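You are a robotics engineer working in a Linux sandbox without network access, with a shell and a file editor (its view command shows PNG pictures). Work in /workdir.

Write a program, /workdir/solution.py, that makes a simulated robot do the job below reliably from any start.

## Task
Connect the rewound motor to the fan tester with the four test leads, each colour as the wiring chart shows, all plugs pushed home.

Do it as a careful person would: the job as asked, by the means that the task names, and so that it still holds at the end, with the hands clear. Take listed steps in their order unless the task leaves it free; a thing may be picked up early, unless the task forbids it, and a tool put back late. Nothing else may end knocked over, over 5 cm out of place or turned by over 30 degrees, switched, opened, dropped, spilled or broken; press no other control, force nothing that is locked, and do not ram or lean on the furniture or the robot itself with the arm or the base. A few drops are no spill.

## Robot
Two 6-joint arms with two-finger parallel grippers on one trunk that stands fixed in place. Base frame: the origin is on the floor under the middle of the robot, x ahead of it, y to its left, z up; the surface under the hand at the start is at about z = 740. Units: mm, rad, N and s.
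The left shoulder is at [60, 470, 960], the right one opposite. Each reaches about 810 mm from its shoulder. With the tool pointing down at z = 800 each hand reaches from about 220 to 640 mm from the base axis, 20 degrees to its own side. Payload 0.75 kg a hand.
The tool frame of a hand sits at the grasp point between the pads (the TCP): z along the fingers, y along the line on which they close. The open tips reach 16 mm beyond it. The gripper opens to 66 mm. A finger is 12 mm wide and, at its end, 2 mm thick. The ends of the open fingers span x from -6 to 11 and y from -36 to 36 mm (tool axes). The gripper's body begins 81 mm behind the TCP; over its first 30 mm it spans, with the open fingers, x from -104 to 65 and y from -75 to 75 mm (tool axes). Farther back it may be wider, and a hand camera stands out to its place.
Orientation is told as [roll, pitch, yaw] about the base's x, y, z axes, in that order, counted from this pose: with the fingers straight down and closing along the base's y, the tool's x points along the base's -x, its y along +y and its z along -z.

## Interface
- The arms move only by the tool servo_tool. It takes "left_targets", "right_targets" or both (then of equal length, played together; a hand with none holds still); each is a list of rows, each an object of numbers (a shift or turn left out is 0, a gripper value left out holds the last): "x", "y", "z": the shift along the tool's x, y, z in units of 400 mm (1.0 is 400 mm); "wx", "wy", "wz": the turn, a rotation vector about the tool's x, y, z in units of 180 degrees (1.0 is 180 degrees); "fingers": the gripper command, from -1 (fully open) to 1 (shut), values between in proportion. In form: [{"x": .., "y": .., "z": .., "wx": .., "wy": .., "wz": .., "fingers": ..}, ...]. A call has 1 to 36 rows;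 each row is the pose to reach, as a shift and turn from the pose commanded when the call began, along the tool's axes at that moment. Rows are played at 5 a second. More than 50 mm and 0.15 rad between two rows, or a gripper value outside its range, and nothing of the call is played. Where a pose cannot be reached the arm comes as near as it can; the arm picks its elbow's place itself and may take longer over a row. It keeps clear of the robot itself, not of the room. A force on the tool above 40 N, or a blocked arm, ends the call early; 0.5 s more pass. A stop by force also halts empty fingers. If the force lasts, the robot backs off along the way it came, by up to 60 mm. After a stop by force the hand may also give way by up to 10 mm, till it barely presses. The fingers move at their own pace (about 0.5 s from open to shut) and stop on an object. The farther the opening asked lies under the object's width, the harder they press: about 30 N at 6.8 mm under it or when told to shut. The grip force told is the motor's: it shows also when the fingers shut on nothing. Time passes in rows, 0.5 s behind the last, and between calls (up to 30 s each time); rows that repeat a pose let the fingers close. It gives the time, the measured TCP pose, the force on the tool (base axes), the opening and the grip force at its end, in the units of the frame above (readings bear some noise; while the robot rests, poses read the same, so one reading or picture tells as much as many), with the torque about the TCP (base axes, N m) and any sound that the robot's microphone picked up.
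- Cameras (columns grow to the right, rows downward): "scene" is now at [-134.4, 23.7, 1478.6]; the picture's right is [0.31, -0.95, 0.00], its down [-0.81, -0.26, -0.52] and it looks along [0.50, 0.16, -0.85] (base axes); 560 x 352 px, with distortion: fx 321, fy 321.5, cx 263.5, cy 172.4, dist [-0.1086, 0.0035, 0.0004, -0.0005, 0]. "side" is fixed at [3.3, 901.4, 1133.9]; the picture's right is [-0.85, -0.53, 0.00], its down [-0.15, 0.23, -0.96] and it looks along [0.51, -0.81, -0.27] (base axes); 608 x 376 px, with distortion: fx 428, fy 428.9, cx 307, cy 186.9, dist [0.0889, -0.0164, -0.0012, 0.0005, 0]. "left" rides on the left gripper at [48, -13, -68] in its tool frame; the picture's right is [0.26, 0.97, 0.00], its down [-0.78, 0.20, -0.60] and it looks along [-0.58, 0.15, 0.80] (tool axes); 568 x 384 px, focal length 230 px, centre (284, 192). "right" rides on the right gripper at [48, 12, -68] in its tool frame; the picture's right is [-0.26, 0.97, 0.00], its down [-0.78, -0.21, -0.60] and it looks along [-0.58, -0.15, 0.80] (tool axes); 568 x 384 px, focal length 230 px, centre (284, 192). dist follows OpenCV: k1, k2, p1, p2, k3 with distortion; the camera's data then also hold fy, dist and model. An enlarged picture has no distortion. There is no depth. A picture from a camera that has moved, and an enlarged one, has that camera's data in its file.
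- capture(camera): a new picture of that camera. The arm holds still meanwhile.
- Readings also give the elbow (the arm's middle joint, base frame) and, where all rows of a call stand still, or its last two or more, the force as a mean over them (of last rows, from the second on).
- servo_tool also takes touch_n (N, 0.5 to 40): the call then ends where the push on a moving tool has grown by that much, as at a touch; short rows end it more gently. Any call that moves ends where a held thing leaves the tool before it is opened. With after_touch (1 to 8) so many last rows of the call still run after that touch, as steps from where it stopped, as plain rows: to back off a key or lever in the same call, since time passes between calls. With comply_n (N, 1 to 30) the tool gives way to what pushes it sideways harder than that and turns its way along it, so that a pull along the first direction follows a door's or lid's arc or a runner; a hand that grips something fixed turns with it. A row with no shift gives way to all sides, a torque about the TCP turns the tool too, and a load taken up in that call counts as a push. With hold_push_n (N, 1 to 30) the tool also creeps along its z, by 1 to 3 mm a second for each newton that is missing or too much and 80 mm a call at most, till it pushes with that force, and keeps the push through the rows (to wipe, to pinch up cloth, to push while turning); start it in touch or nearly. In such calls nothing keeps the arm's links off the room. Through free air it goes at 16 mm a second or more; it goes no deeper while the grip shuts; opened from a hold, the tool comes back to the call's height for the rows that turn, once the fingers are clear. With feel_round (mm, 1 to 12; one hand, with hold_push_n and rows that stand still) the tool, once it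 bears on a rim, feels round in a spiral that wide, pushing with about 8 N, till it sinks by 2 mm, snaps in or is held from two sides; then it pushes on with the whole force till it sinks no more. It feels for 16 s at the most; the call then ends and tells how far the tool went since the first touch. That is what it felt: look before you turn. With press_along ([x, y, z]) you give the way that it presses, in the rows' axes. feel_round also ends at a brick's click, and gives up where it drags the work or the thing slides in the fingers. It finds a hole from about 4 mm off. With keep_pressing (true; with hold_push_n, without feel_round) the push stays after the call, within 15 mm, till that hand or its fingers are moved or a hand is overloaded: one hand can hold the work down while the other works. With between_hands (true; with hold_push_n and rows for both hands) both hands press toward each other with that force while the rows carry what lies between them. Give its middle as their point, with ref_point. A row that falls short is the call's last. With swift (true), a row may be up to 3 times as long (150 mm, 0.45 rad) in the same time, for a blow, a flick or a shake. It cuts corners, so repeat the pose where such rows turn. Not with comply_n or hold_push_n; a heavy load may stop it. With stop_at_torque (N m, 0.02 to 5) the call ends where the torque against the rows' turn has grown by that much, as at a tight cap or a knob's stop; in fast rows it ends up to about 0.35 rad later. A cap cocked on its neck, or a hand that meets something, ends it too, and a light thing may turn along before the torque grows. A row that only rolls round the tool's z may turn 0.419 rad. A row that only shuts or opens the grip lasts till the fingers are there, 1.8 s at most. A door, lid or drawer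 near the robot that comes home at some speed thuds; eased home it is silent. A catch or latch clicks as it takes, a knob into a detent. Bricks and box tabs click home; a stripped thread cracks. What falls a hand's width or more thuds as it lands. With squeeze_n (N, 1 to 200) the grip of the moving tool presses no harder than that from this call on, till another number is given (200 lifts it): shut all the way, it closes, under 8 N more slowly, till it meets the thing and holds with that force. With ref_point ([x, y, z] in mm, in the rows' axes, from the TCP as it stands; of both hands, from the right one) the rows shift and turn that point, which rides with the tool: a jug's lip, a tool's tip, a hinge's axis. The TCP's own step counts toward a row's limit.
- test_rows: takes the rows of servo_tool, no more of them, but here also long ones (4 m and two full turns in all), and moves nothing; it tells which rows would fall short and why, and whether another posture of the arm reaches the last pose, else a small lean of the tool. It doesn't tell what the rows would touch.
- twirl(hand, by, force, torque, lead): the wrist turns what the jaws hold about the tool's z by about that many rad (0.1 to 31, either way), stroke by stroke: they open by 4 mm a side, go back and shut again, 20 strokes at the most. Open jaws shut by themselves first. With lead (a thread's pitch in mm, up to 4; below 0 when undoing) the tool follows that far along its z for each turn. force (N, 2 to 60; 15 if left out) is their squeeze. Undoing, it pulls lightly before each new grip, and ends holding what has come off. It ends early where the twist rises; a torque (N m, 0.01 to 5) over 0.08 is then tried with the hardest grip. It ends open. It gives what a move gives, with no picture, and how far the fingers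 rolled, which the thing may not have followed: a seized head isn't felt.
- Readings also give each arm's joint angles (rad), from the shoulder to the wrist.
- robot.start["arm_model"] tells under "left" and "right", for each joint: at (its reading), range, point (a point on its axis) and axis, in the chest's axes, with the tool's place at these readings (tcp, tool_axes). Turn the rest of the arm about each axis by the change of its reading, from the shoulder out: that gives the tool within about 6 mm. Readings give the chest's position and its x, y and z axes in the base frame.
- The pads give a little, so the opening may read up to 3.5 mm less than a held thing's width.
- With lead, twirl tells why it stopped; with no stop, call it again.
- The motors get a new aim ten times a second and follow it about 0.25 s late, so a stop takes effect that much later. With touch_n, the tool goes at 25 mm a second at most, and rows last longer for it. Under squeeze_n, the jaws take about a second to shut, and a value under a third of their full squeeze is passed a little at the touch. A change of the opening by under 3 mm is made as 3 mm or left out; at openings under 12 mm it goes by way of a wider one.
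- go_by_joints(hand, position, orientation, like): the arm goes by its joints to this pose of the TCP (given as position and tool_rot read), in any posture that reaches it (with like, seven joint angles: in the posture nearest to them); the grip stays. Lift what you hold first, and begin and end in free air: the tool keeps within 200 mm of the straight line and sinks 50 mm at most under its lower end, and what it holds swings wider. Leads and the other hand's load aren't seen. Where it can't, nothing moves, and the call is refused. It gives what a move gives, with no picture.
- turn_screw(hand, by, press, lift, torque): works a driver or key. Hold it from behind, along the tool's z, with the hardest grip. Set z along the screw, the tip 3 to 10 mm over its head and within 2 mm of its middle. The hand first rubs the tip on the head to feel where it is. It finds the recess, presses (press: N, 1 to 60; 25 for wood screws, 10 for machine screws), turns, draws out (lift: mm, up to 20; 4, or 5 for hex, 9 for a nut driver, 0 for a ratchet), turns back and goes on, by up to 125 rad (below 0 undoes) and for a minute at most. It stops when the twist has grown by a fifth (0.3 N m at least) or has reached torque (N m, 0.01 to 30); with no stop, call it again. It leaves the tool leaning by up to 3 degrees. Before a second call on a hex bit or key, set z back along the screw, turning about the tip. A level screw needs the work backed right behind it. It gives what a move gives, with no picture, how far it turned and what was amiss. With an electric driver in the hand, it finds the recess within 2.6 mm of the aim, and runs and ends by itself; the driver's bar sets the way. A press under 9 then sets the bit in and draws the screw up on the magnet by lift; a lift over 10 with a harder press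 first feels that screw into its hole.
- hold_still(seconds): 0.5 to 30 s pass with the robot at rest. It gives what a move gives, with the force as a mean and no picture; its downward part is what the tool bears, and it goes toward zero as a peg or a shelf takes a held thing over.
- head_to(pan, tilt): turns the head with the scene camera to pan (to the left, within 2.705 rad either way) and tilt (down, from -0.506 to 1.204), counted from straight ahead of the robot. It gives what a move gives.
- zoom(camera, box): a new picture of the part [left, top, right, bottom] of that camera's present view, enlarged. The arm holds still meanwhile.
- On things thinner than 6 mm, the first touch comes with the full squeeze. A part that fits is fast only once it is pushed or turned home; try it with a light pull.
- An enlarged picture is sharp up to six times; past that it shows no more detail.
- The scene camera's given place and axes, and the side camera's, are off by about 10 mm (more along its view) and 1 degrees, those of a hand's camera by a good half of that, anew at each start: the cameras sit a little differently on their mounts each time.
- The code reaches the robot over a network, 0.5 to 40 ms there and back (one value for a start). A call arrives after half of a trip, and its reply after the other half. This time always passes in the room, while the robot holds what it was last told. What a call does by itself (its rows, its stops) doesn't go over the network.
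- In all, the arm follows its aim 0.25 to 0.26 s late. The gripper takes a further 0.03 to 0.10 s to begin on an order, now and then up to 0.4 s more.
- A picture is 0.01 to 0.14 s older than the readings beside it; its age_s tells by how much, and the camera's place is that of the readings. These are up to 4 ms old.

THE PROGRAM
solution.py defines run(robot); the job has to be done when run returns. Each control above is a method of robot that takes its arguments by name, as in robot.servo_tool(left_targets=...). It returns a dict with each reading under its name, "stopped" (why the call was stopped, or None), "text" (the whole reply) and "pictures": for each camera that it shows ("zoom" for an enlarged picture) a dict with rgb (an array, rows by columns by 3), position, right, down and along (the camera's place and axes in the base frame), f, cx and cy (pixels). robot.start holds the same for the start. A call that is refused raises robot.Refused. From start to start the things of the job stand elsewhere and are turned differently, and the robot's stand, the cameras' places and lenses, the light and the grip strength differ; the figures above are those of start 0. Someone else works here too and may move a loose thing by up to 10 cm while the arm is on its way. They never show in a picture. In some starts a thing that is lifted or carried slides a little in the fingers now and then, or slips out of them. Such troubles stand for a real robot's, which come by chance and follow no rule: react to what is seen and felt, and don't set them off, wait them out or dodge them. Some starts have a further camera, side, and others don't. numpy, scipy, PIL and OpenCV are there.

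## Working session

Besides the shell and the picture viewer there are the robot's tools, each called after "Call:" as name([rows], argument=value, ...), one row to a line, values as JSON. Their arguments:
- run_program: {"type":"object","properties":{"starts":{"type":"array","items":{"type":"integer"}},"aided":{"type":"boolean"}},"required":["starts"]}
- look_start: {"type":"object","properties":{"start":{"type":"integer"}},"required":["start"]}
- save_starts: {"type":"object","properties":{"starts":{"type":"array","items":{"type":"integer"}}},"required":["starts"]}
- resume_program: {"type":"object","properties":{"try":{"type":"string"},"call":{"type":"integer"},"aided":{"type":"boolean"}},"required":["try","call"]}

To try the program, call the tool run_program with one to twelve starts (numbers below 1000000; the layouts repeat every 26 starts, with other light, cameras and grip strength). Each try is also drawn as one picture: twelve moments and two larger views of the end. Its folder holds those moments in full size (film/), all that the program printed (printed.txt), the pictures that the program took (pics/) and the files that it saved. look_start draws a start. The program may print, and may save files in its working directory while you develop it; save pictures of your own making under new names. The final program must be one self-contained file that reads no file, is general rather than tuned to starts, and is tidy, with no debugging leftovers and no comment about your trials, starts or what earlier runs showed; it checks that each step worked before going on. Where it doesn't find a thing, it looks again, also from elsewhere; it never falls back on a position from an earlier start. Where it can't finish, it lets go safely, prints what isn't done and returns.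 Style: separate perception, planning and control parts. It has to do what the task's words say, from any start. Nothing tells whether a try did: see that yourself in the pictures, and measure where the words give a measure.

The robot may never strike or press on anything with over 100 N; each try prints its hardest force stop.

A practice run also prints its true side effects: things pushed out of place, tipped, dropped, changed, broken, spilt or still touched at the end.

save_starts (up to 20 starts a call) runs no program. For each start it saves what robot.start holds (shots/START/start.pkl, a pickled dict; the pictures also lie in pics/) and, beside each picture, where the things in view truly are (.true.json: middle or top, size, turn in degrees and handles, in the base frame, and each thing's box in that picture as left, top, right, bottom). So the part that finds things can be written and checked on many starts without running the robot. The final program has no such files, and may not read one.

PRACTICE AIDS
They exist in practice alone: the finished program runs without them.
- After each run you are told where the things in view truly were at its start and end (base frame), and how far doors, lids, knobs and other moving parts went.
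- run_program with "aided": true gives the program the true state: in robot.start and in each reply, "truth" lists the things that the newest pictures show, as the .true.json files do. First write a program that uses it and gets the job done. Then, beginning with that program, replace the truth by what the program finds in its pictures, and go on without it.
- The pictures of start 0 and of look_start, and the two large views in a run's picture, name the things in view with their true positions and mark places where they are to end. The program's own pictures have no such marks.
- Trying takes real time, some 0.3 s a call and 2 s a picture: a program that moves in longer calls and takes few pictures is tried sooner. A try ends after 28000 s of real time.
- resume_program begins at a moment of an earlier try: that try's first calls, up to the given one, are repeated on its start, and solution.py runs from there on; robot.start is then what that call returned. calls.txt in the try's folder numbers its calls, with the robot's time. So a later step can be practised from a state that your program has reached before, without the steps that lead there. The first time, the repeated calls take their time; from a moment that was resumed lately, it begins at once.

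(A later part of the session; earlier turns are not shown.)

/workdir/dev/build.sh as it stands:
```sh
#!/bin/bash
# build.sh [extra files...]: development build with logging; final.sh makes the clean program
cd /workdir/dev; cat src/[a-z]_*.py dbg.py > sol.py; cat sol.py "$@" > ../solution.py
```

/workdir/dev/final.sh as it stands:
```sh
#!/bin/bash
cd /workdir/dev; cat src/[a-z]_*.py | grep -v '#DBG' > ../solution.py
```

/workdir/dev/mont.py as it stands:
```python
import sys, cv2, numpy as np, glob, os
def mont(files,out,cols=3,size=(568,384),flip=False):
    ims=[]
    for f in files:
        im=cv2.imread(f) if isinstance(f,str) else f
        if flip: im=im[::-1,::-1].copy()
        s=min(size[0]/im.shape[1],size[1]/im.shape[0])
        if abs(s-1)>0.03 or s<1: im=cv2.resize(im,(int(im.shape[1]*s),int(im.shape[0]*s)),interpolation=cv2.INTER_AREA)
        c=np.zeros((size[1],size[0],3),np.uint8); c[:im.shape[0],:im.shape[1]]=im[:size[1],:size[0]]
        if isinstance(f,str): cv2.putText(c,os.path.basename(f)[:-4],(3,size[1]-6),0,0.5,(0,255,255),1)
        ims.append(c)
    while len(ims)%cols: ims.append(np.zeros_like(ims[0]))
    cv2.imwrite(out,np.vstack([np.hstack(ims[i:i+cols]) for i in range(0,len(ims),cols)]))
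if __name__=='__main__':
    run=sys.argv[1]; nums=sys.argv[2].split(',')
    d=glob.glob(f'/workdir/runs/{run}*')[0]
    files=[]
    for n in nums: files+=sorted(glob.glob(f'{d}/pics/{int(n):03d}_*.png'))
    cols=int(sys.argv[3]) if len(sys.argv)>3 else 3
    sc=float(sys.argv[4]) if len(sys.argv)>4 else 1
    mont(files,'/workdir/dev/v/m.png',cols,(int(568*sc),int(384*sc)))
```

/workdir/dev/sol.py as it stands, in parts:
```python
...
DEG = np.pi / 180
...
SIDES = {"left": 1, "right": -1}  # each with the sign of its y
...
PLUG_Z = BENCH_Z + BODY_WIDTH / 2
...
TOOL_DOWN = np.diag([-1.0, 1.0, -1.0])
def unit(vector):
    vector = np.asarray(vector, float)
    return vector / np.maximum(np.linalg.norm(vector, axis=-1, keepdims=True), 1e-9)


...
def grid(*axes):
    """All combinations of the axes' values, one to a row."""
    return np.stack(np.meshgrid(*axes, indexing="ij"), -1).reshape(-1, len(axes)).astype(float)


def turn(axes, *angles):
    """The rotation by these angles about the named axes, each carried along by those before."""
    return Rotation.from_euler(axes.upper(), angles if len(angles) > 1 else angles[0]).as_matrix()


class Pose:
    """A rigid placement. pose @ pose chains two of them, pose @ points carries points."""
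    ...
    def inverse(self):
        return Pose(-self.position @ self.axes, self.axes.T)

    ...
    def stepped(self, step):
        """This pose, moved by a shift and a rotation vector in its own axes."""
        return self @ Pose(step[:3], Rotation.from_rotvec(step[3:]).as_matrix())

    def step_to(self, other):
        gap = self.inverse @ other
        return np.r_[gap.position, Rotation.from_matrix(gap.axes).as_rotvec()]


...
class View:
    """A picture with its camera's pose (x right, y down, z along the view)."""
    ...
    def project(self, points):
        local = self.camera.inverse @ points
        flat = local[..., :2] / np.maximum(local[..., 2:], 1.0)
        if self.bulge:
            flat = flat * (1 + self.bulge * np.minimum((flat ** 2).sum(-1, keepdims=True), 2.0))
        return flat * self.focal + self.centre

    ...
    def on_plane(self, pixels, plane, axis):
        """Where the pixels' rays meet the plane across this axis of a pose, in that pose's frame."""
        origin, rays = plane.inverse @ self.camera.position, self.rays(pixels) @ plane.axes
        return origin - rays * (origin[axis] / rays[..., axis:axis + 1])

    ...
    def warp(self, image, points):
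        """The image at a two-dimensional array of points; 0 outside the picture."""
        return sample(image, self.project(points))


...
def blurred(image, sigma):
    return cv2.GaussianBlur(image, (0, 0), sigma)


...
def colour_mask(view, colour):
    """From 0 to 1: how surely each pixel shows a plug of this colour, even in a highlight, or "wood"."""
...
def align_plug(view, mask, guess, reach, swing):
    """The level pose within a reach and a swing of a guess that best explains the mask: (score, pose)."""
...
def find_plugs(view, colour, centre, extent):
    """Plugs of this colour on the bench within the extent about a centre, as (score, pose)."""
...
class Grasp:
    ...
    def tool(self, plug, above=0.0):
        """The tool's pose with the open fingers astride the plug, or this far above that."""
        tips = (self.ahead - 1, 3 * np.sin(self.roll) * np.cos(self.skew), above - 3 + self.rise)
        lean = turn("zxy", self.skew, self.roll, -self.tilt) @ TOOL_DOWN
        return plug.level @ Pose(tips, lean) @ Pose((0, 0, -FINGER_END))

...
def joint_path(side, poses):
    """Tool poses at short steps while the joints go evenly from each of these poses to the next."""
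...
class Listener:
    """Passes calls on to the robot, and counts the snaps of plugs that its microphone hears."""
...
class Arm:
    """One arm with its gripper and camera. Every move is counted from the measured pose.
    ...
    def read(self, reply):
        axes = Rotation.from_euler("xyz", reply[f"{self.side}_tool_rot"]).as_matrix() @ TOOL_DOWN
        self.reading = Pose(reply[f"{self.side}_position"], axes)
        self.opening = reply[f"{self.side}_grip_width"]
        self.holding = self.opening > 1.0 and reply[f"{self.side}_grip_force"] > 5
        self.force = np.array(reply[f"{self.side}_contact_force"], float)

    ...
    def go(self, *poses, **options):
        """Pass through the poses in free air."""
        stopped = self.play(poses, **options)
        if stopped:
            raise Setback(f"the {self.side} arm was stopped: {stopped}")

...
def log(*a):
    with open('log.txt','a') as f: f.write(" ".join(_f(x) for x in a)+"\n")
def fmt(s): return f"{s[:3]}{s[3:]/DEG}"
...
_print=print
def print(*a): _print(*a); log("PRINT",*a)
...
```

```bash
cd /workdir/runs/050_start2; awk '/call 494/{f=1} f' log.txt | grep -E "CHOICE|lookout|words|measure|tip|twist|_near|_high|^held" | cut -c1-170 | head -70
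```

```text
CHOICE yellow tester 0.00 (right 25.00 0.00 0.00 0.00 False) call 494
held [-1.3 -0.2  2. ][-0.   2.   0.1] abs [ 2.3 -0.2 -0.5][-0.   7.   0.1] 1.00 42
      d131_high
lookout 0.93 [2.8 3.8 3.9][ 1.9  0.  -0.5] 0.72 74
words 0.97 0.69 0.00
twist [0. 0. 0.][ 4.1  0.4 -3.1]
held [-0.5  0.   0.2][ 0.   1.2 -0. ] abs [ 1.9 -0.2 -0.2][0.  8.2 0. ] 0.95 41
      d133_near
measure [-6.9  0.7  2.2][ 0.1  0.  -0. ] 0.22 5
CHOICE yellow tester 0.00 (right 25.00 0.00 0.00 0.00 False) call 534
held [-2.1 -0.2  1.7][-0.   1.1  0. ] abs [-3.1 -0.2  0.3][-0.   6.1  0. ] 1.00 58
      d140_high
lookout 0.92 [2.1 1.  2.8][0.3 0.1 0.3] 0.74 76
words 0.97 0.67 0.00
twist [0. 0. 0.][ 4.6  0.3 -3. ]
held [ 0.2 -0.1 -0.1][-0.  -0.1  0. ] abs [-2.9 -0.3  0.1][-0.   6.1  0. ] 0.98 56
      d142_near
measure [13.8  1.6  4.6][0.3 0.  0. ] 0.14 6
CHOICE yellow tester 0.00 (right 25.00 0.00 0.00 0.00 False) call 571
held [-1.5 -0.2  1. ][-0.   0.6  0. ] abs [-4.3 -0.2  0.2][-0.   5.6  0. ] 1.00 65
      d149_high
lookout 0.93 [ 3.4 -0.1  2.8][-0.1  0.3 -0.2] 0.70 75
words 0.98 0.69 0.00
twist [0. 0. 0.][ 4.4 -0.  -3.2]
held [ 0.3 -0.1 -0.2][-0.  -0.2 -0. ] abs [-4.  -0.3 -0.1][-0.   5.4 -0. ] 0.98 63
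      d151_near
measure [ 5.2  8.6 -1.7][-0.1 -0.   0.1] 0.22 5
CHOICE yellow tester 0.00 (right 30.00 0.00 0.00 0.00 False) call 608
held [-2.9 -0.3  1.6][-0.   1.1  0. ] abs [-3.5 -0.3  0.1][-0.  11.1  0. ] 0.98 53
      d158_high
lookout 0.91 [2.9 0.4 4.7][ 0.4 -0.6  0.4] 0.79 73
words 0.98 0.69 0.00
twist [0. 0. 0.][ 5.   0.6 -2.9]
held [ 0.2 -0.1 -0.1][-0. -0.  0.] abs [-3.3 -0.3 -0. ][-0.  11.   0.1] 0.98 54
      d160_near
measure [ 0.9 12.5  2. ][0. 0. 0.] 0.12 4
CHOICE yellow tester 0.00 (right 30.00 0.00 0.00 0.00 False) call 648
held [-2.7 -0.2  1.8][-0.   1.4  0.1] abs [-2.6 -0.2 -0.1][-0.  11.4  0.1] 1.00 50
      d167_high
lookout 0.93 [ 2.5 -1.1  2.6][-0.2  0.3 -0.2] 0.72 76
words 0.98 0.69 0.00
twist [0. 0. 0.][ 4.7  0.3 -3.1]
held [ 0.2 -0.1 -0.1][-0. -0.  0.] abs [-2.5 -0.3 -0.2][-0.  11.4  0.1] 0.98 49
      d169_near
measure [ 1.  13.7  2.3][ 0.1  0.  -0.1] 0.10 3
CHOICE yellow tester 0.00 (right 15.00 0.00 0.00 0 True) call 687
CHOICE yellow tester 0.00 (right 15.00 0.00 0.00 0 True) call 715
CHOICE yellow tester 0.00 (right 20.00 0.00 0.00 0.00 False) call 746
held [-1.2 -0.2  1.5][-0.   0.2 -0. ] abs [-4.  -0.2  0.2][-0.   0.2 -0. ] 1.00 73
      d184_high
lookout 0.93 [ 2.6 -0.2  2.8][0.1 0.1 0.3] 0.73 77
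words 0.97 0.68 0.00
twist [0. 0. 0.][ 4.9  0.2 -2.8]
held [ 0.3 -0.1 -0.3][-0.  -0.2 -0. ] abs [-3.7 -0.4 -0.1][-0. -0. -0.] 1.00 71
      d186_near
measure [ 0.2  3.7 -0.4][ 0.1 -0.   0. ] 0.55 6
  tip [-13.9  -1.8   2. ]
held [ 0.1 -0.1 -0.1][-0.  -0.1 -0. ] abs [-3.5 -0.4 -0.2][-0.  -0.2 -0. ] 0.96 68
      d189_near
measure [0.4 0.9 0.5][-0.3 -0.   0.1] 0.69 22
  tip [-4.  -0.7 -0.5]
PUSH tester 2 right snap 1 F 7.57 lever 411.81 tip [15.4 -1.6  2. ]
```

```bash
cd /workdir/dev; python3 - <<'E'
from mont import mont
import glob
d='/workdir/runs/050_start2/'
f=[glob.glob(d+f'd{n:03d}_*')[0] for n in (131,133,134,142,143,160,161,186,187)]
mont(f,'v/a.png',3,(520,352))
E
```

```text
(no output)
```

View /workdir/dev/v/a.png

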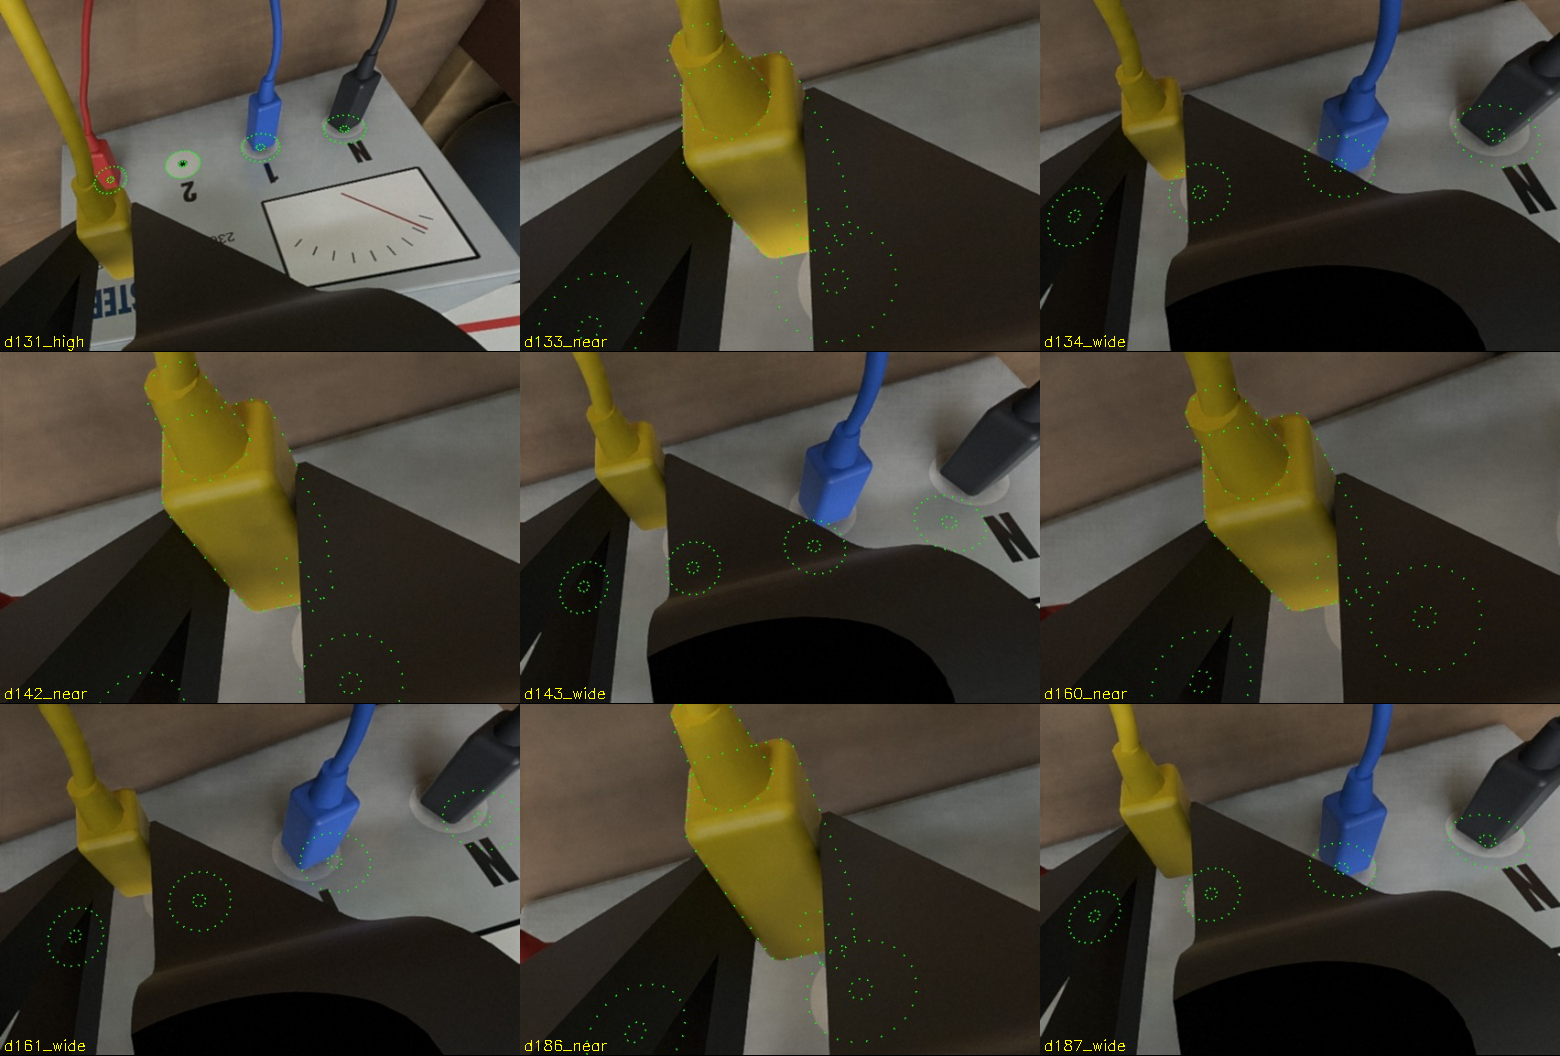

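```bash
cd /workdir/dev; cat > t29.py <<'E'
import sys,re,glob,numpy as np
np.set_printoptions(precision=1,suppress=True,linewidth=200)
R=[]
for d in sorted(sum((glob.glob(f'/workdir/runs/{a}*') for a in sys.argv[1:]),[])):
    k=0
    for l in open(d+'/log.txt'):
        n=[float(x) for x in re.findall(r'-?\d+\.?\d*',l)]
        if l.startswith('CHOICE'): w=l.split(); what=w[1][:3]+w[2][0]+w[4][1]
        if l.startswith('twist'): k=0
        if l.startswith('PUSH'): k=-99
        if l.startswith('measure'):
            R.append((d.split('/')[-1],what,k,n[-2],n[-1],np.array(n[:3]))); k+=1
for name,sel in (('first',lambda k:k==0),('later',lambda k:k>0)):
    A=np.array([(r[3],r[4],np.linalg.norm(r[5])) for r in R if sel(r[2])]); print(name,len(A)); print(np.percentile(A,(0,2,5,10,25,50,75,95,100),axis=0).T.round(2).tolist())
for r in R:
    if r[2]>=0 and (r[4]<22 or r[3]<0.55): print(*r)
E
python3 t29.py 045 048 050
```

```text
first 168
[[0.1, 0.22, 0.68, 0.79, 0.91, 0.96, 0.98, 1.0, 1.0], [3.0, 5.34, 28.0, 44.0, 68.75, 88.0, 109.5, 160.3, 248.0], [0.2, 0.61, 0.78, 1.12, 1.63, 2.39, 4.26, 8.53, 17.81]]
later 263
[[0.59, 0.67, 0.71, 0.79, 0.89, 0.95, 0.98, 1.0, 1.0], [17.0, 38.72, 48.1, 58.0, 67.5, 82.0, 120.5, 153.9, 254.0], [0.0, 0.14, 0.17, 0.22, 0.3, 0.49, 0.76, 2.01, 11.58]]
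045_start11 blaml 0 0.53 54.0 [-1.3 -0.4 -1. ]
045_start3 blatl 0 0.49 36.0 [1.1 0.  0.6]
048_start17 yelml 0 1.0 18.0 [-0.5 -5.3 -2.8]
050_start2 blutr 4 1.0 17.0 [-1.7 -0.6  0.9]
050_start2 yeltr 0 0.22 5.0 [-6.9  0.7  2.2]
050_start2 yeltr 0 0.14 6.0 [13.8  1.6  4.6]
050_start2 yeltr 0 0.22 5.0 [ 5.2  8.6 -1.7]
050_start2 yeltr 0 0.12 4.0 [ 0.9 12.5  2. ]
050_start2 yeltr 0 0.1 3.0 [ 1.  13.7  2.3]
050_start2 yeltr 0 0.55 6.0 [ 0.2  3.7 -0.4]
```

```bash
cd /workdir/runs/050_start4; awk '/call 524/{f=1} /CHOICE yellow tester.*694/{f=0} f' log.txt | grep -vE "land |press|enter -?[0-9]|^lying (red|black)|^track" | cut -c1-170 | head -150
```

```text
CHOICE blue tester 0.00 (left 25.00 0.00 30.00 0.00 False) call 524
sight ((1.16 [ 2.  32.5  0. ] -9.50))
refit [383.9 167.  738. ] [-169.    1.    1.] 0.56 99
      d118_plug
direction -1.00 3.47 0.99
cover 0.49
refit [368.8 151.6 730.1] [-166.3  -14.9   13.3] 0.72 101
      d119_plug
direction -1.00 4.93 0.94
ROLLED -15.27 4.44 -10.00
refit [372.3 150.4 732.5] [-160.1  -13.2   15.4] 0.77 114
      d120_plug
refit [366.7 146.6 731.9] [-160.1  -12.2   19.6] 0.77 92
      d121_plug
  edge [-2.   0.1  0.5] [ 0.4  0.3 -0.4]
  edge [-0.8  0.8 -0.2] [ 0.  -0.4 -0.1]
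refit [356.6 141.7 730.5] [-168.2   45.4    5.5] 0.50 57
      d122_plug
astride -2.97 1.49 2.63 [-1.4  3.2 15.4]
soft width 12.20 [-4.8  4.4 11.5]
width 11.80 [-4.5  3.7 11.2]
held [ 0.5 -0.   1.9][ 0.  10.8 -0. ] abs [ 3.6 -0.  -1.1][ 0.  15.8 -0. ] 0.59 24
cover 0.52
insertion 2.25 (12.00 -5.00)
      d124_high
lookout 0.92 [ -7.1 -10.2   5.9][ 1.7 -0.   1.7] 0.95 147
words 0.99 0.70 0.00
twist [0. 0. 0.][ 1.   3.9 -8.3]
held [0.4 0.  2.4][ 0.  12.1 -0. ] abs [4.6 0.  1. ][ 0. 28. -0.] 1.00 27
      d126_near
measure [ -7.8 -11.2   2.1][-0.5  0.  -0. ] 0.93 66
  tip [-6.8 11.  -5.7]
  edge [-1.3 -1.7  1.5] [-0.1 -0.4 -0.2]
  edge [ 0.2 -0.5 -0.1] [0.2 0.1 0.4]
held [ 4.3  0.  -0.1][0.  1.1 0. ] abs [ 8.4  0.1 -1. ][ 0.  29.1 -0. ] 1.00 28
      d129_near
measure [-9.2 -7.   0.6][-0.   0.  -0.2] 0.74 59
  tip [ 8.   6.9 -2.1]
  edge [ 0.8 -0.3  1.2] [ 0.  -0.2 -0.2]
  edge [-0.2  0.5 -1.1] [ 0.1 -0.1  0.3]
  edge [-0.2  0.6  0.2] [ 0.1 -0.1  0.2]
held [-0.4  0.   0. ][0.  0.1 0. ] abs [ 8.1  0.1 -0.9][ 0.  29.2 -0. ] 1.00 28
      d132_near
measure [-0.5 -1.7 -0.3][ 0.   0.  -0.1] 0.71 58
  tip [-5.3  2.4 -0.5]
  edge [-0.  -1.   0.9] [ 0.1  0.  -0.1]
  edge [ 0.2  0.1 -0.2] [-0.1  0.   0. ]
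held [-0.3  0.   0. ][0. 0. 0.] abs [ 7.9  0.1 -0.7][ 0.  29.2 -0. ] 1.00 27
      d135_near
measure [ 0.3  0.1 -0.1][ 0.   0.  -0.1] 0.60 58
  tip [-5.5  0.3 -1.1]
  edge [0.3 0.2 1.4] [ 0.2 -0.   0.1]
  edge [-0.4 -0.7  0.1] [-0.1 -0.1  0.1]
  edge [ 0.2 -0.  -0.5] [-0.2 -0.1 -0.1]
held [-0.2  0.   0. ][ 0. -0.  0.] abs [ 7.7  0.1 -0.6][ 0.  29.2  0. ] 1.00 28
      d138_near
measure [0.2 0.1 0.1][ 0.3  0.  -0.1] 0.61 59
  tip [-5.7  0.5 -1.7]
  edge [ 0.3 -0.5  1.3] [0.1 0.1 0.1]
  edge [-0.4 -0.1 -0. ] [-0.1  0.  -0.1]
held [-0.2  0.  -0. ][ 0.  -0.1  0. ] abs [ 7.5  0.1 -0.5][ 0.  29.1  0. ] 1.00 28
      d141_near
measure [0.2 0.1 0.3][ 0.5  0.  -0.1] 0.67 64
  tip [-6.1  0.4 -1.5]
  edge [-0.1 -0.6  1.3] [ 0.3 -0.1 -0. ]
  edge [ 0.9  0.8 -0.2] [-0.1 -0.1 -0. ]
  edge [ 0.2 -1.1  0.4] [0.2 0.  0.2]
  edge [-0.1 -0.2  0.1] [0.1 0.  0. ]
held [-0.4  0.  -1.4][0.  0.5 0. ] abs [ 6.4  0.2 -1.5][ 0.  29.6  0. ] 1.00 27
      d144_near
measure [ 0.1  0.1 -0.1][ 0.3  0.  -0.1] 0.67 66
  tip [-5.9 -0.1 -2.7]
  edge [ 0.6 -0.3  1.1] [-0.2 -0.1 -0. ]
  edge [-0.8  0.4 -0.2] [0.3 0.2 0.2]
held [-0.1  0.   0. ][0. 0. 0.] abs [ 6.3  0.2 -1.5][ 0.  29.6  0. ] 1.00 27
      d147_near
measure [-0.2 -0.2  0.2][ 0.2  0.  -0.1] 0.72 70
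  tip [-6.1  1.  -1.7]
  edge [ 0.5 -0.8  1.8] [ 0.  -0.2 -0.1]
  edge [-0.   0.5 -1. ] [-0.   0.1  0.3]
  edge [ 0.4 -0.7 -0.6] [-0.   0.1  0. ]
  edge [-0.4 -0.2  0.2] [-0.1  0.1 -0.1]
held [ 4.5  0.  -0.1][0.  0.6 0. ] abs [10.2  0.2 -3.8][ 0.1 30.2  0. ] 1.00 28
      d150_near
measure [ 0.4 -0.   0.3][ 0.   0.  -0.1] 0.70 70
  tip [-1.4  0.  -1.4]
TROUBLE the blue plug's pin did not find its hole call 592
lay aside ([390.   30.  746.5] -6.66)
PRINT Setback: the blue plug's pin did not find its hole.
inspect red 0.53
lying blue ((1.15 [399.  55.] -81.50))
lying yellow ((1.30 [319.  -62.5] -91.00))
CHOICE blue tester 0.00 (left 30.00 0.00 0.00 0.00 False) call 606
sight ()
TROUBLE the blue plug is not where it was seen call 609
PRINT Setback: the blue plug is not where it was seen.
inspect red 0.53
lying blue ((1.15 [399.  55.] -81.50))
lying yellow ((1.30 [319.  -62.5] -91.00))
CHOICE blue tester 0.00 (left 25.00 0.00 0.00 0.00 False) call 617
sight ((1.10 [-22.5  22.5   0. ] 0.00))
refit [378.8  68.3 733.2] [-85.3  25.7  10.1] 1.00 163
      d152_plug
direction -1.00 6.14 0.96
cover 0.00
refit [374.5  57.2 738.6] [-85.6  27.3   7.9] 1.00 141
      d153_plug
direction -1.00 6.34 0.96
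ROLLED 27.50 3.64 10.00
refit [373.7  57.5 741.1] [-85.1  27.    8.6] 1.00 159
      d154_plug
refit [371.8  54.8 741.3] [-85.4  26.7   8.8] 1.00 129
      d155_plug
  edge [-7.   2.8 -3.6] [ 1.3  0.8 -0.1]
  edge [ 0.3 -0.8  0.1] [-0.3 -0.   0.1]
refit [370.6  51.8 742.3] [-85.4  26.6   8.6] 1.00 116
      d156_plug
astride -3.12 3.70 -0.51 [-5.1  7.7 11.3]
soft width 12.50 [-2.4  1.4  4. ]
width 11.80 [-0.9  2.9  5.2]
held [-0.2  0.2 -0.8][-0.  13.7  0. ] abs [ 3.1  0.2 -0.6][-0.  18.7  0. ] 0.90 38
cover 0.20
insertion 1.99 (12.00 0.00)
      d158_high
lookout 0.78 [ -4.7 -14.5  10.3][-0.1 -0.9  0.6] 0.91 143
words 0.99 0.71 0.00
twist [0. 0. 0.][ 1.3  4.8 -7.7]
held [-0.3  0.1  0.1][ 0.   0.4 -0. ] abs [ 2.9  0.3 -0.4][ 0.  19.1 -0. ] 1.00 40
      d160_near
measure [ -9.8 -13.    2.2][-0.2  0.  -0. ] 0.86 54
  tip [-4.7 13.9 -1.4]
  edge [-1.6 -3.7  0.9] [ 0.6 -0.5  0.5]
  edge [1.1 0.9 0.1] [-0.1  0.2 -0.2]
  edge [-0.7 -0.  -0. ] [-0.2 -0.1  0. ]
held [-0.3  0.1  0.1][-0.   0.2 -0. ] abs [ 2.7  0.4 -0.3][-0.  19.3 -0. ] 1.00 40
      d163_near
measure [ 0.7 -0.4 -1. ][-1.  -0.1  0.2] 0.71 50
  tip [-6.8  0.7  0.3]
entered? [8.9 1.5 1.3] [-11.4   7.7   2.5]
PUSH tester 1 left snap 0 F 6.55 lever 376.74 tip [17.4  3.2  4.9]
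  slack [15.1  1.9  0.7] [-0.7 -2.4 -0.2]
held [-0.9 -0.   0.1][ 0.  -0.9 -0. ] abs [1.9 0.4 0.2][-0.  18.4 -0. ] 1.00 41
      d166_near
measure [-1.   2.4  0.9][-0.5 -0.1 -0.6] 0.86 83
  tip [14.7 -0.1 -0.1]
   heard: snap call 672
PUSH tester 1 left snap 1 F 6.55 lever 367.15 tip [19.8  0.4  5.9]
  slack [20.7  0.8  5.7] [-10.9  14.1   0.1]
inspect red 0.53
lying yellow ((1.30 [319.  -62.5] -91.00))
```

```bash
cd /workdir/dev; cat > t30.py <<'E'
import sys,re,glob,numpy as np
np.set_printoptions(precision=1,suppress=True,linewidth=200)
for d in sorted(sum((glob.glob(f'/workdir/runs/{a}*') for a in sys.argv[1:]),[])):
    R={'l':[],'r':[]}; e=None
    for l in open(d+'/log.txt'):
        n=np.array([float(x) for x in re.findall(r'-?\d+\.?\d*',l)])
        if l.startswith('CHOICE'): w=l.split(); side=w[4][1]; sock={'motor':dict(black=1,blue=2,yellow=3,red=0),'tester':dict(black=0,blue=1,yellow=2,red=3)}[w[2]][w[1]]
        if l.startswith('  edge'): e=n[:3]
        if l.startswith('twist') or l.startswith('  enter') or l.startswith('MISSED'): e=None
        if l.startswith('held'): h=n[:6]
        if l.startswith('measure'): m=n[:6]
        if l.startswith('  tip') and e is not None:
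            y=46*(1.5-sock)
            R[side].append(n[2]-(e[2]-(m[2]+y*m[3]*np.pi/180)+h[2]-29*h[4]*np.pi/180)); e=None
    print(d.split('/')[-1],*[f'{s} {np.array(R[s])}' for s in 'lr'])
E
python3 t30.py 048_start1[3-6] 050
```

```text
048_start13 l [ 0.2  0.3 -0.1 -0.   0.3  0.1  0.2 -0.5  0.1  0.1] r [-0.7 -0.4 -0.2 -0.9 -0.6 -0.5 -0.7 -0.5]
048_start14 l [-0.3 -0.2 -0.4 -0.7 -0.2 -0.2 -0.1  0.1 -0.3 -0.5] r [ 0.3  0.3  0.1  0.5  0.2  0.2  0.3 -0.1]
048_start15 l [-0.1 -0.3 -0.3 -0.4 -0.4 -0.5 -0.2 -0.3 -0.1  0.2] r [ 0.1  0.  -0.2  0.1 -0.1]
048_start16 l [0.1 0.1 0.3 0.2 0.5 0.1 0.3] r [0.7 0.6 0.7 0.9 0.7 0.7 1.1 0.7 1.  0.4]
050_start1 l [ 0.2 -0.  -0.   0.  -0.2  0.1  0.2] r [-0.2  0.3  0.2  0. ]
050_start15 l [ 0.  -0.4  0.1  0.  -0.1  0.2] r [0.  0.1 0.4 0.1]
050_start18 l [-0.8 -0.6 -0.5 -0.6 -0.5 -0.4] r [ 0.2  0.2 -0.1  0.1 -0.1]
050_start2 l [-0.1 -0.4  0.1  0.1 -0.3 -0.2 -0.3 -0.1  0. ] r [-0.4 -0.4 -0.8 -0.4 -0.4 -0. ]
050_start3 l [-0.  -0.3  0.3  0.2 -0.3] r [-0.2 -0.  -0.1  0.4]
050_start4 l [-0.4 -0.3 -0.5 -0.4 -0.7 -1.  -0.9 -0.7 -0.9 -1.  -1.  -1.  -1.1 -1.2 -0.9 -1.1 -0.9] r [-0.3]
050_start5 l [-0.7 -0.2 -0.3 -0.2 -0.5] r [-0.5 -0.5 -0.3 -0.4]
050_start7 l [-0.6 -0.2 -0.6  0.  -0.1 -0.2 -0.1] r [0.5 0.3 0.2 0.5 0.2]
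```

```bash
cd /workdir/dev; cat > e18.py <<'E'
def run(robot):
    r=Listener(robot); np.set_printoptions(precision=2)
    for side in SIDES:
        a=Arm(r,side); _print('start',a.stated_mount.position)
        for pose in (Pose((360,400*SIDES[side],950),TOOL_DOWN),Pose((450,300*SIDES[side],900),turn('y',-25*DEG)@TOOL_DOWN),Pose((450,300*SIDES[side],900),turn('y',-48*DEG)@TOOL_DOWN),Pose((400,300*SIDES[side],900),turn('zy',80*DEG,-25*DEG)@TOOL_DOWN)):
            a.go(*joint_path(side,[a.pose,pose])); first=a.reading
            rep=robot.capture(camera=side); cam=View(rep['pictures'][side]).camera
            z=robot.zoom(camera=side,box=[100,100,300,235]); cz=View(z['pictures']['zoom']).camera
            a.read(robot.hold_still(seconds=1.0))
            _print(side,fmt(a.stated_mount.step_to(first.inverse@cam)),'zoom',fmt(cam.step_to(cz)),'later',fmt(first.step_to(a.reading)))
    _print(list(rep.keys()),list(z.keys()),rep['text'][:600])
E
./build.sh e18.py
```

```text
(no output)
```

Call:
run_program(starts=[4], aided=true)

```text
start 4: the program ran to its end; ended at 64 s after 34 calls; force stops 0; side effects: none; picture: runs/052_start4/film.png
truly, at the start (base frame, mm): yellow test lead middle [338.0, 212.0, 743.0]; yellow test plug middle [373.0, 481.0, 746.0], turned -33.0 degrees; yellow test plug middle [304.0, -58.0, 746.0], turned -40.0 degrees; black test lead middle [390.0, 100.0, 743.0]; black test plug middle [389.0, 360.0, 746.0], turned -96.0 degrees; black test plug middle [393.0, -160.0, 746.0], turned -27.0 degrees; red test lead middle [416.0, 162.0, 743.0]; red test plug middle [408.0, 435.0, 746.0], turned -119.0 degrees; red test plug middle [426.0, -109.0, 746.0], turned -22.0 degrees; blue test lead middle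 [504.0, 85.0, 743.0]; blue test plug middle [455.0, 341.0, 746.0], turned -140.0 degrees; blue test plug middle [555.0, -169.0, 746.0], turned -7.0 degrees; cabin fan rotor middle [387.0, -324.0, 754.0], turned -50.0 degrees; fan tester middle [621.0, 28.0, 815.0], turned -98.0 degrees
truly, at the end (base frame, mm): yellow test lead middle [338.0, 212.0, 743.0]; yellow test plug middle [373.0, 481.0, 746.0], turned -33.0 degrees; yellow test plug middle [304.0, -58.0, 746.0], turned -40.0 degrees; black test lead middle [390.0, 100.0, 743.0]; black test plug middle [389.0, 360.0, 746.0], turned -96.0 degrees; black test plug middle [393.0, -160.0, 746.0], turned -27.0 degrees; red test lead middle [416.0, 162.0, 743.0]; red test plug middle [408.0, 435.0, 746.0], turned -119.0 degrees; red test plug middle [426.0, -109.0, 746.0], turned -22.0 degrees; blue test lead middle [504.0, 85.0, 743.0]; blue test plug middle [455.0, 341.0, 746.0], turned -140.0 degrees; blue test plug middle [555.0, -169.0, 746.0], turned -7.0 degrees; cabin fan rotor middle [387.0, -324.0, 754.0], turned -50.0 degrees; knurled thumb screw middle [388.0, -472.0, 757.0], turned -90.0 degrees; knurled thumb screw middle [342.0, -472.0, 757.0], turned -90.0 degrees; rewound motor middle [601.0, 267.0, 805.0], turned -84.0 degrees
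start [ 46.81 -12.45 -67.23]
left [ 0.26 -0.35  0.06][0.   0.01 0.02] zoom [ 0.   -0.06  0.08][ 0. -0. -0.] later [ 0.3 -0.   0.3][ 0.06  0.   -0.  ]
left [-0.3  -0.38  0.07][0.01 0.01 0.01] zoom [0. 0. 0.][-0.01 -0.01 -0.01] later [-0.49 -0.3  -0.1 ][ 0.11 -0.11  0.  ]
left [ 0.4  -0.8  -0.24][-0.05  0.1   0.03] zoom [0. 0. 0.][-0.01 -0.02  0.01] later [ 0.06  0.   -0.22][-0.03 -0.    0.08]
left [-0.66 -0.79 -0.47][0.12 0.15 0.12] zoom [ 0.   -0.05 -0.09][0.01 0.01 0.01] later [ 0.23 -0.06 -0.21][-0.11  0.06 -0.1 ]
start [ 48.11  13.48 -68.26]
right [-0.25 -0.01  0.02][ 0.    0.01 -0.04] zoom [-0.02 -0.02 -0.14][-0.    0.01 -0.01] later [ 0.4 -0.1 -0.1][-0.    0.   -0.06]
right [ 0.01 -0.08  0.15][-0.   -0.03 -0.08] zoom [0.02 0.05 0.09][-0.04  0.02 -0.02] later [-1.17  0.11  0.1 ][ 0.02 -0.29 -0.21]
right [ 0.12  0.41 -0.05][ 0.03  0.   -0.11] zoom [0. 0. 0.][-0.01  0.02 -0.02] later [ 0.13 -0.   -0.15][ 0.07 -0.   -0.04]
right [0.33 1.03 1.11][ 0.14 -0.02 -0.02] zoom [ 0.01  0.09 -0.05][-0.01 -0.    0.  ] later [-0.68 -0.46 -0.79][ 0.06 -0.06 -0.  ]
['stopped', 'text', 'taken', 'truth', 'pictures'] ['stopped', 'text', '2.84 times; it has an f, cx and cy of its own', 'truth', 'pictures'] taken
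```

```bash
cd /workdir/dev; cat > pic.py <<'E'
import glob,re
def pic(run,call):
    """file of the last picture taken up to this call"""
    d=f'/workdir/runs/{run}'; n=0
    for l in open(d+'/calls.txt'):
        w=l.split()
        if w and w[0].isdigit() and int(w[0])<=call and w[-1] in('zoom','capture'): n+=1
    f=sorted(x for x in glob.glob(d+'/pics/*') if not x.endswith('json') and not x.split('/')[-1].startswith('000'))
    return f[n-1]
E
grep -n "TROUBLE" ../runs/050_start4/log.txt; ls ../runs/050_start4/pics | head -12; python3 - <<'E'
from pic import pic
from mont import mont
f=[pic('050_start4',c) for c in (609,620,686,697)]; print(f)
mont(f,'v/a.png',2,(568,384))
E
awk '/call 683/{f=1} f' ../runs/050_start4/log.txt | head -16 | cut -c1-150
```

```text
558:TROUBLE the fingers did not get astride the blue plug call 515
657:TROUBLE the blue plug's pin did not find its hole call 592
668:TROUBLE the blue plug is not where it was seen call 609
755:TROUBLE the yellow plug is not where it was seen call 686
000_left.json
000_left.png
000_right.json
000_right.png
000_scene.json
000_scene.png
000_side.json
000_side.png
003_left.json
003_left.png
008_right.json
008_right.png
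['/workdir/runs/050_start4/pics/657_zoom.png', '/workdir/runs/050_start4/pics/669_zoom.png', '/workdir/runs/050_start4/pics/737_zoom.png', '/workdir/runs/050_start4/pics/748_zoom.png']
CHOICE yellow tester 0.00 (left 35.00 0.00 0.00 0.00 False) call 683
sight ()
TROUBLE the yellow plug is not where it was seen call 686
PRINT Setback: the yellow plug is not where it was seen.
track motor 0 0.93 [-0.9 -2.4  0. ][0. 0. 0.]
inspect red 0.53
track tester 0 0.95 [-0.9 -1.2  0. ][0. 0. 0.]
track motor 0 0.93 [-0.9 -2.4  0. ][0. 0. 0.]
lying yellow ((1.30 [319.  -62.5] -91.00))
CHOICE yellow tester 0.00 (left 30.00 0.00 0.00 0.00 False) call 694
sight ((1.14 [-23.5  24.    0. ] -3.00))
refit [293.8 -50.  727.7] [-92.1  -0.1   2.6] 0.85 147
      d168_plug
direction -1.00 6.25 1.00
cover 0.00
refit [289.  -62.1 735.2] [-93.6  -1.7   2. ] 1.00 147
```

View /workdir/dev/v/a.png

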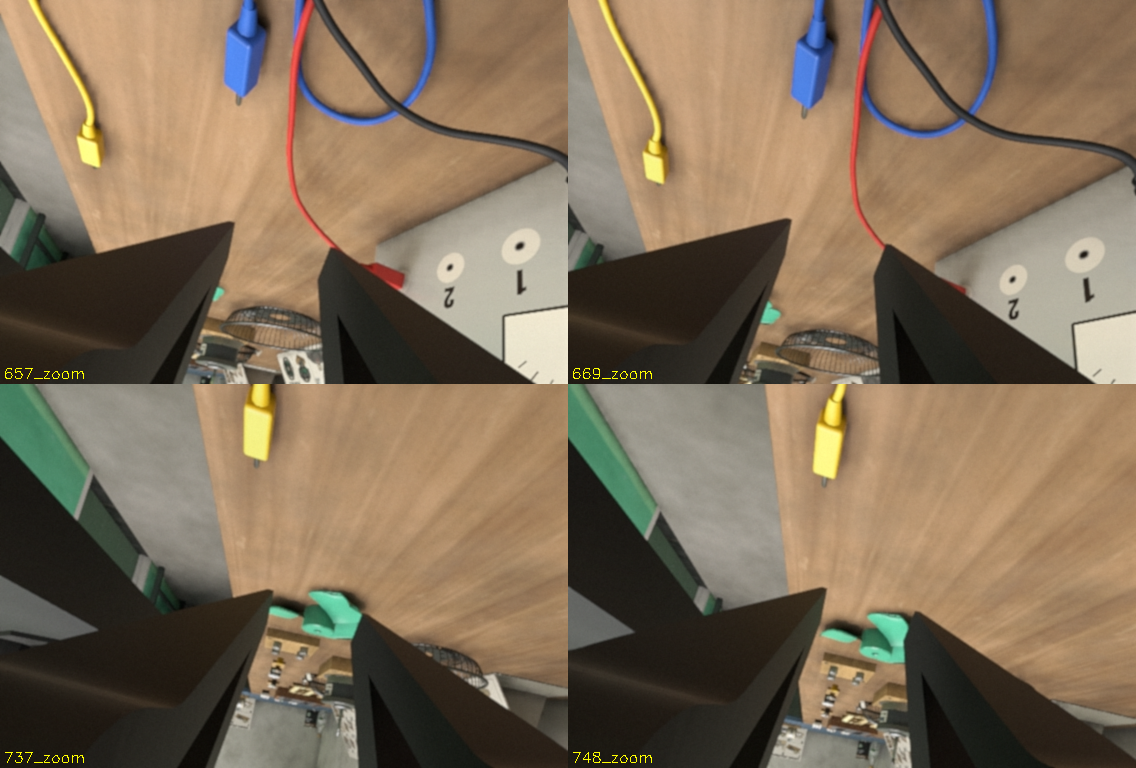

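```bash
cd /workdir/dev; cat io_.py | head -30; cat > t31.py <<'E'
from sol import *
import json
from PIL import Image
def load(f):
    p=json.load(open(f[:-3]+'json')); p['rgb']=np.array(Image.open(f).convert('RGB')); return p
M=Pose((46.81,-12.45,-67.23),np.stack([unit([0.26,0.97,0]),unit([-0.78,0.2,-0.6]),unit([-0.58,0.15,0.8])],1)); M=Pose(M.position,Rotation.from_matrix(M.axes).as_matrix())
for n,col,exp,tw in ((657,'blue',(399,55),(1,3.9,-8.3)),(669,'blue',(399,55),(1,3.9,-8.3)),(737,'yellow',(319,-62),(1.3,4.8,-7.7))):
    p=load(f'/workdir/runs/050_start4/pics/{n}_zoom.png'); tool=View(p).camera@M.inverse@Pose().stepped(np.r_[0,0,0,np.array(tw)*DEG])
    v=View(p,tool@M,tool,23)
    mask=colour_mask(v,col); ys,xs=np.nonzero(mask>0.5)
    px={657:(245,58),669:(245,68),737:(258,42)}[n]
    at=v.on_plane(np.array([px],float),Pose((0,0,PLUG_Z)),2)[0]+(0,0,PLUG_Z)
    s,pose=align_plug(v,mask,Pose(at),9,180)
    print(n,at,v.project(np.r_[exp,PLUG_Z]),s,pose.position,pose.heading/DEG,v.warp(v.clear,pose@grid((-22,0,18),(-7,7),(0,))),[(s,p.position) for s,p in find_plugs(v,col,exp,(100,100))])
E
python3 t31.py
```

```text
import json, cv2, glob, numpy as np, pickle
def load(run,n):
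    d=run if '/' in str(run) else sorted(glob.glob(f'/workdir/runs/{run}*'))[0]
    f=glob.glob(f'{d}/pics/{int(n):03d}_*.png')[0]
    return loadf(f)
def loadf(f):
    p=json.load(open(f[:-4]+'.json'))
    for k in ['position','right','down','along','dist']:
        if k in p: p[k]=np.array(p[k],float)
    p['rgb']=cv2.imread(f)[:,:,::-1].copy()
    return p
def start(s): return pickle.load(open(f'/workdir/shots/{s}/start.pkl','rb'))
def things(s):
    th={}
    for f in glob.glob(f'/workdir/shots/{s}/pics/*.true.json'):
        for t in json.load(open(f))['things']: th[(t['name'],tuple(t['centre']))]=t
    return list(th.values())
def save(name,rgb,scale=1):
    if scale!=1: rgb=cv2.resize(rgb,None,fx=scale,fy=scale,interpolation=cv2.INTER_CUBIC)
    cv2.imwrite(f'/workdir/dev/v/{name}.png',rgb[:,:,::-1] if rgb.ndim==3 else rgb)
657 [371.6  86.9 746.5] [277.8 137.7] 1.03946320215861 [370.6  82.9 746.5] -81.49999999999999 [1. 1. 1. 1. 1. 1.] []
669 [376.8  84.  746.5] [266.6 138.3] 1.1023809909820557 [374.8  83.  746.5] -81.49999999999999 [1. 1. 1. 1. 1. 1.] [(np.float64(1.0948925018310547), array([376.5,  81. , 746.5]))]
737 [290.5 -24.7 746.5] [306.5 120.7] 0.9750430186589559 [290.5 -24.7 746.5] 86.50000000000001 [1. 1. 1. 1. 1. 0.] []
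```

```bash
cd /workdir/dev; cat >> t31.py <<'E'
    wood=colour_mask(v,'wood'); xs, ys = (np.arange(c - 100, c + 100, 1.5) for c in exp)
    places = grid(xs, ys, (PLUG_Z,)).reshape(len(xs), len(ys), 3); top = v.warp(mask, places)
    b=(blurred(top, 3.0) - blurred(top, 10.0)); i=np.unravel_index(b.argmax(),b.shape); print(b.max(),places[i],blurred(v.warp(wood, places), 12.0)[i])
    s,pose=align_plug(v,mask,Pose(places[i]),9,180); print(s,pose.position,pose.heading/DEG,v.warp(v.clear,pose@grid((-22,0,18),(-7,7),(0,))), v.warp(wood, pose @ grid(np.arange(-15, 16, 5), (-22, -17, 17, 22), (0,))).mean())
E
python3 t31.py
```

```text
657 [371.6  86.9 746.5] [277.8 137.7] 1.03946320215861 [370.6  82.9 746.5] -81.49999999999999 [1. 1. 1. 1. 1. 1.] []
0.6200334 [369.5  90.  746.5] 0.55428946
1.0359171231587727 [370.5  86.  746.5] -86.5 [0. 1. 1. 1. 1. 1.] 0.82168645
669 [376.8  84.  746.5] [266.6 138.3] 1.1023809909820557 [374.8  83.  746.5] -81.49999999999999 [1. 1. 1. 1. 1. 1.] [(np.float64(1.0948925018310547), array([376.5,  81. , 746.5]))]
0.6175864 [375.5  84.  746.5] 0.6159035
1.0948925018310547 [376.5  81.  746.5] -79.00000000000001 [1. 1. 1. 1. 1. 1.] 0.82144576
737 [290.5 -24.7 746.5] [306.5 120.7] 0.9750430186589559 [290.5 -24.7 746.5] 86.50000000000001 [1. 1. 1. 1. 1. 0.] []
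0.5989761 [289.5 -30.  746.5] 0.68475384
1.0239185094833374 [290.5 -27.  746.5] -93.50000000000001 [0. 1. 1. 1. 1. 1.] 0.9285714
```

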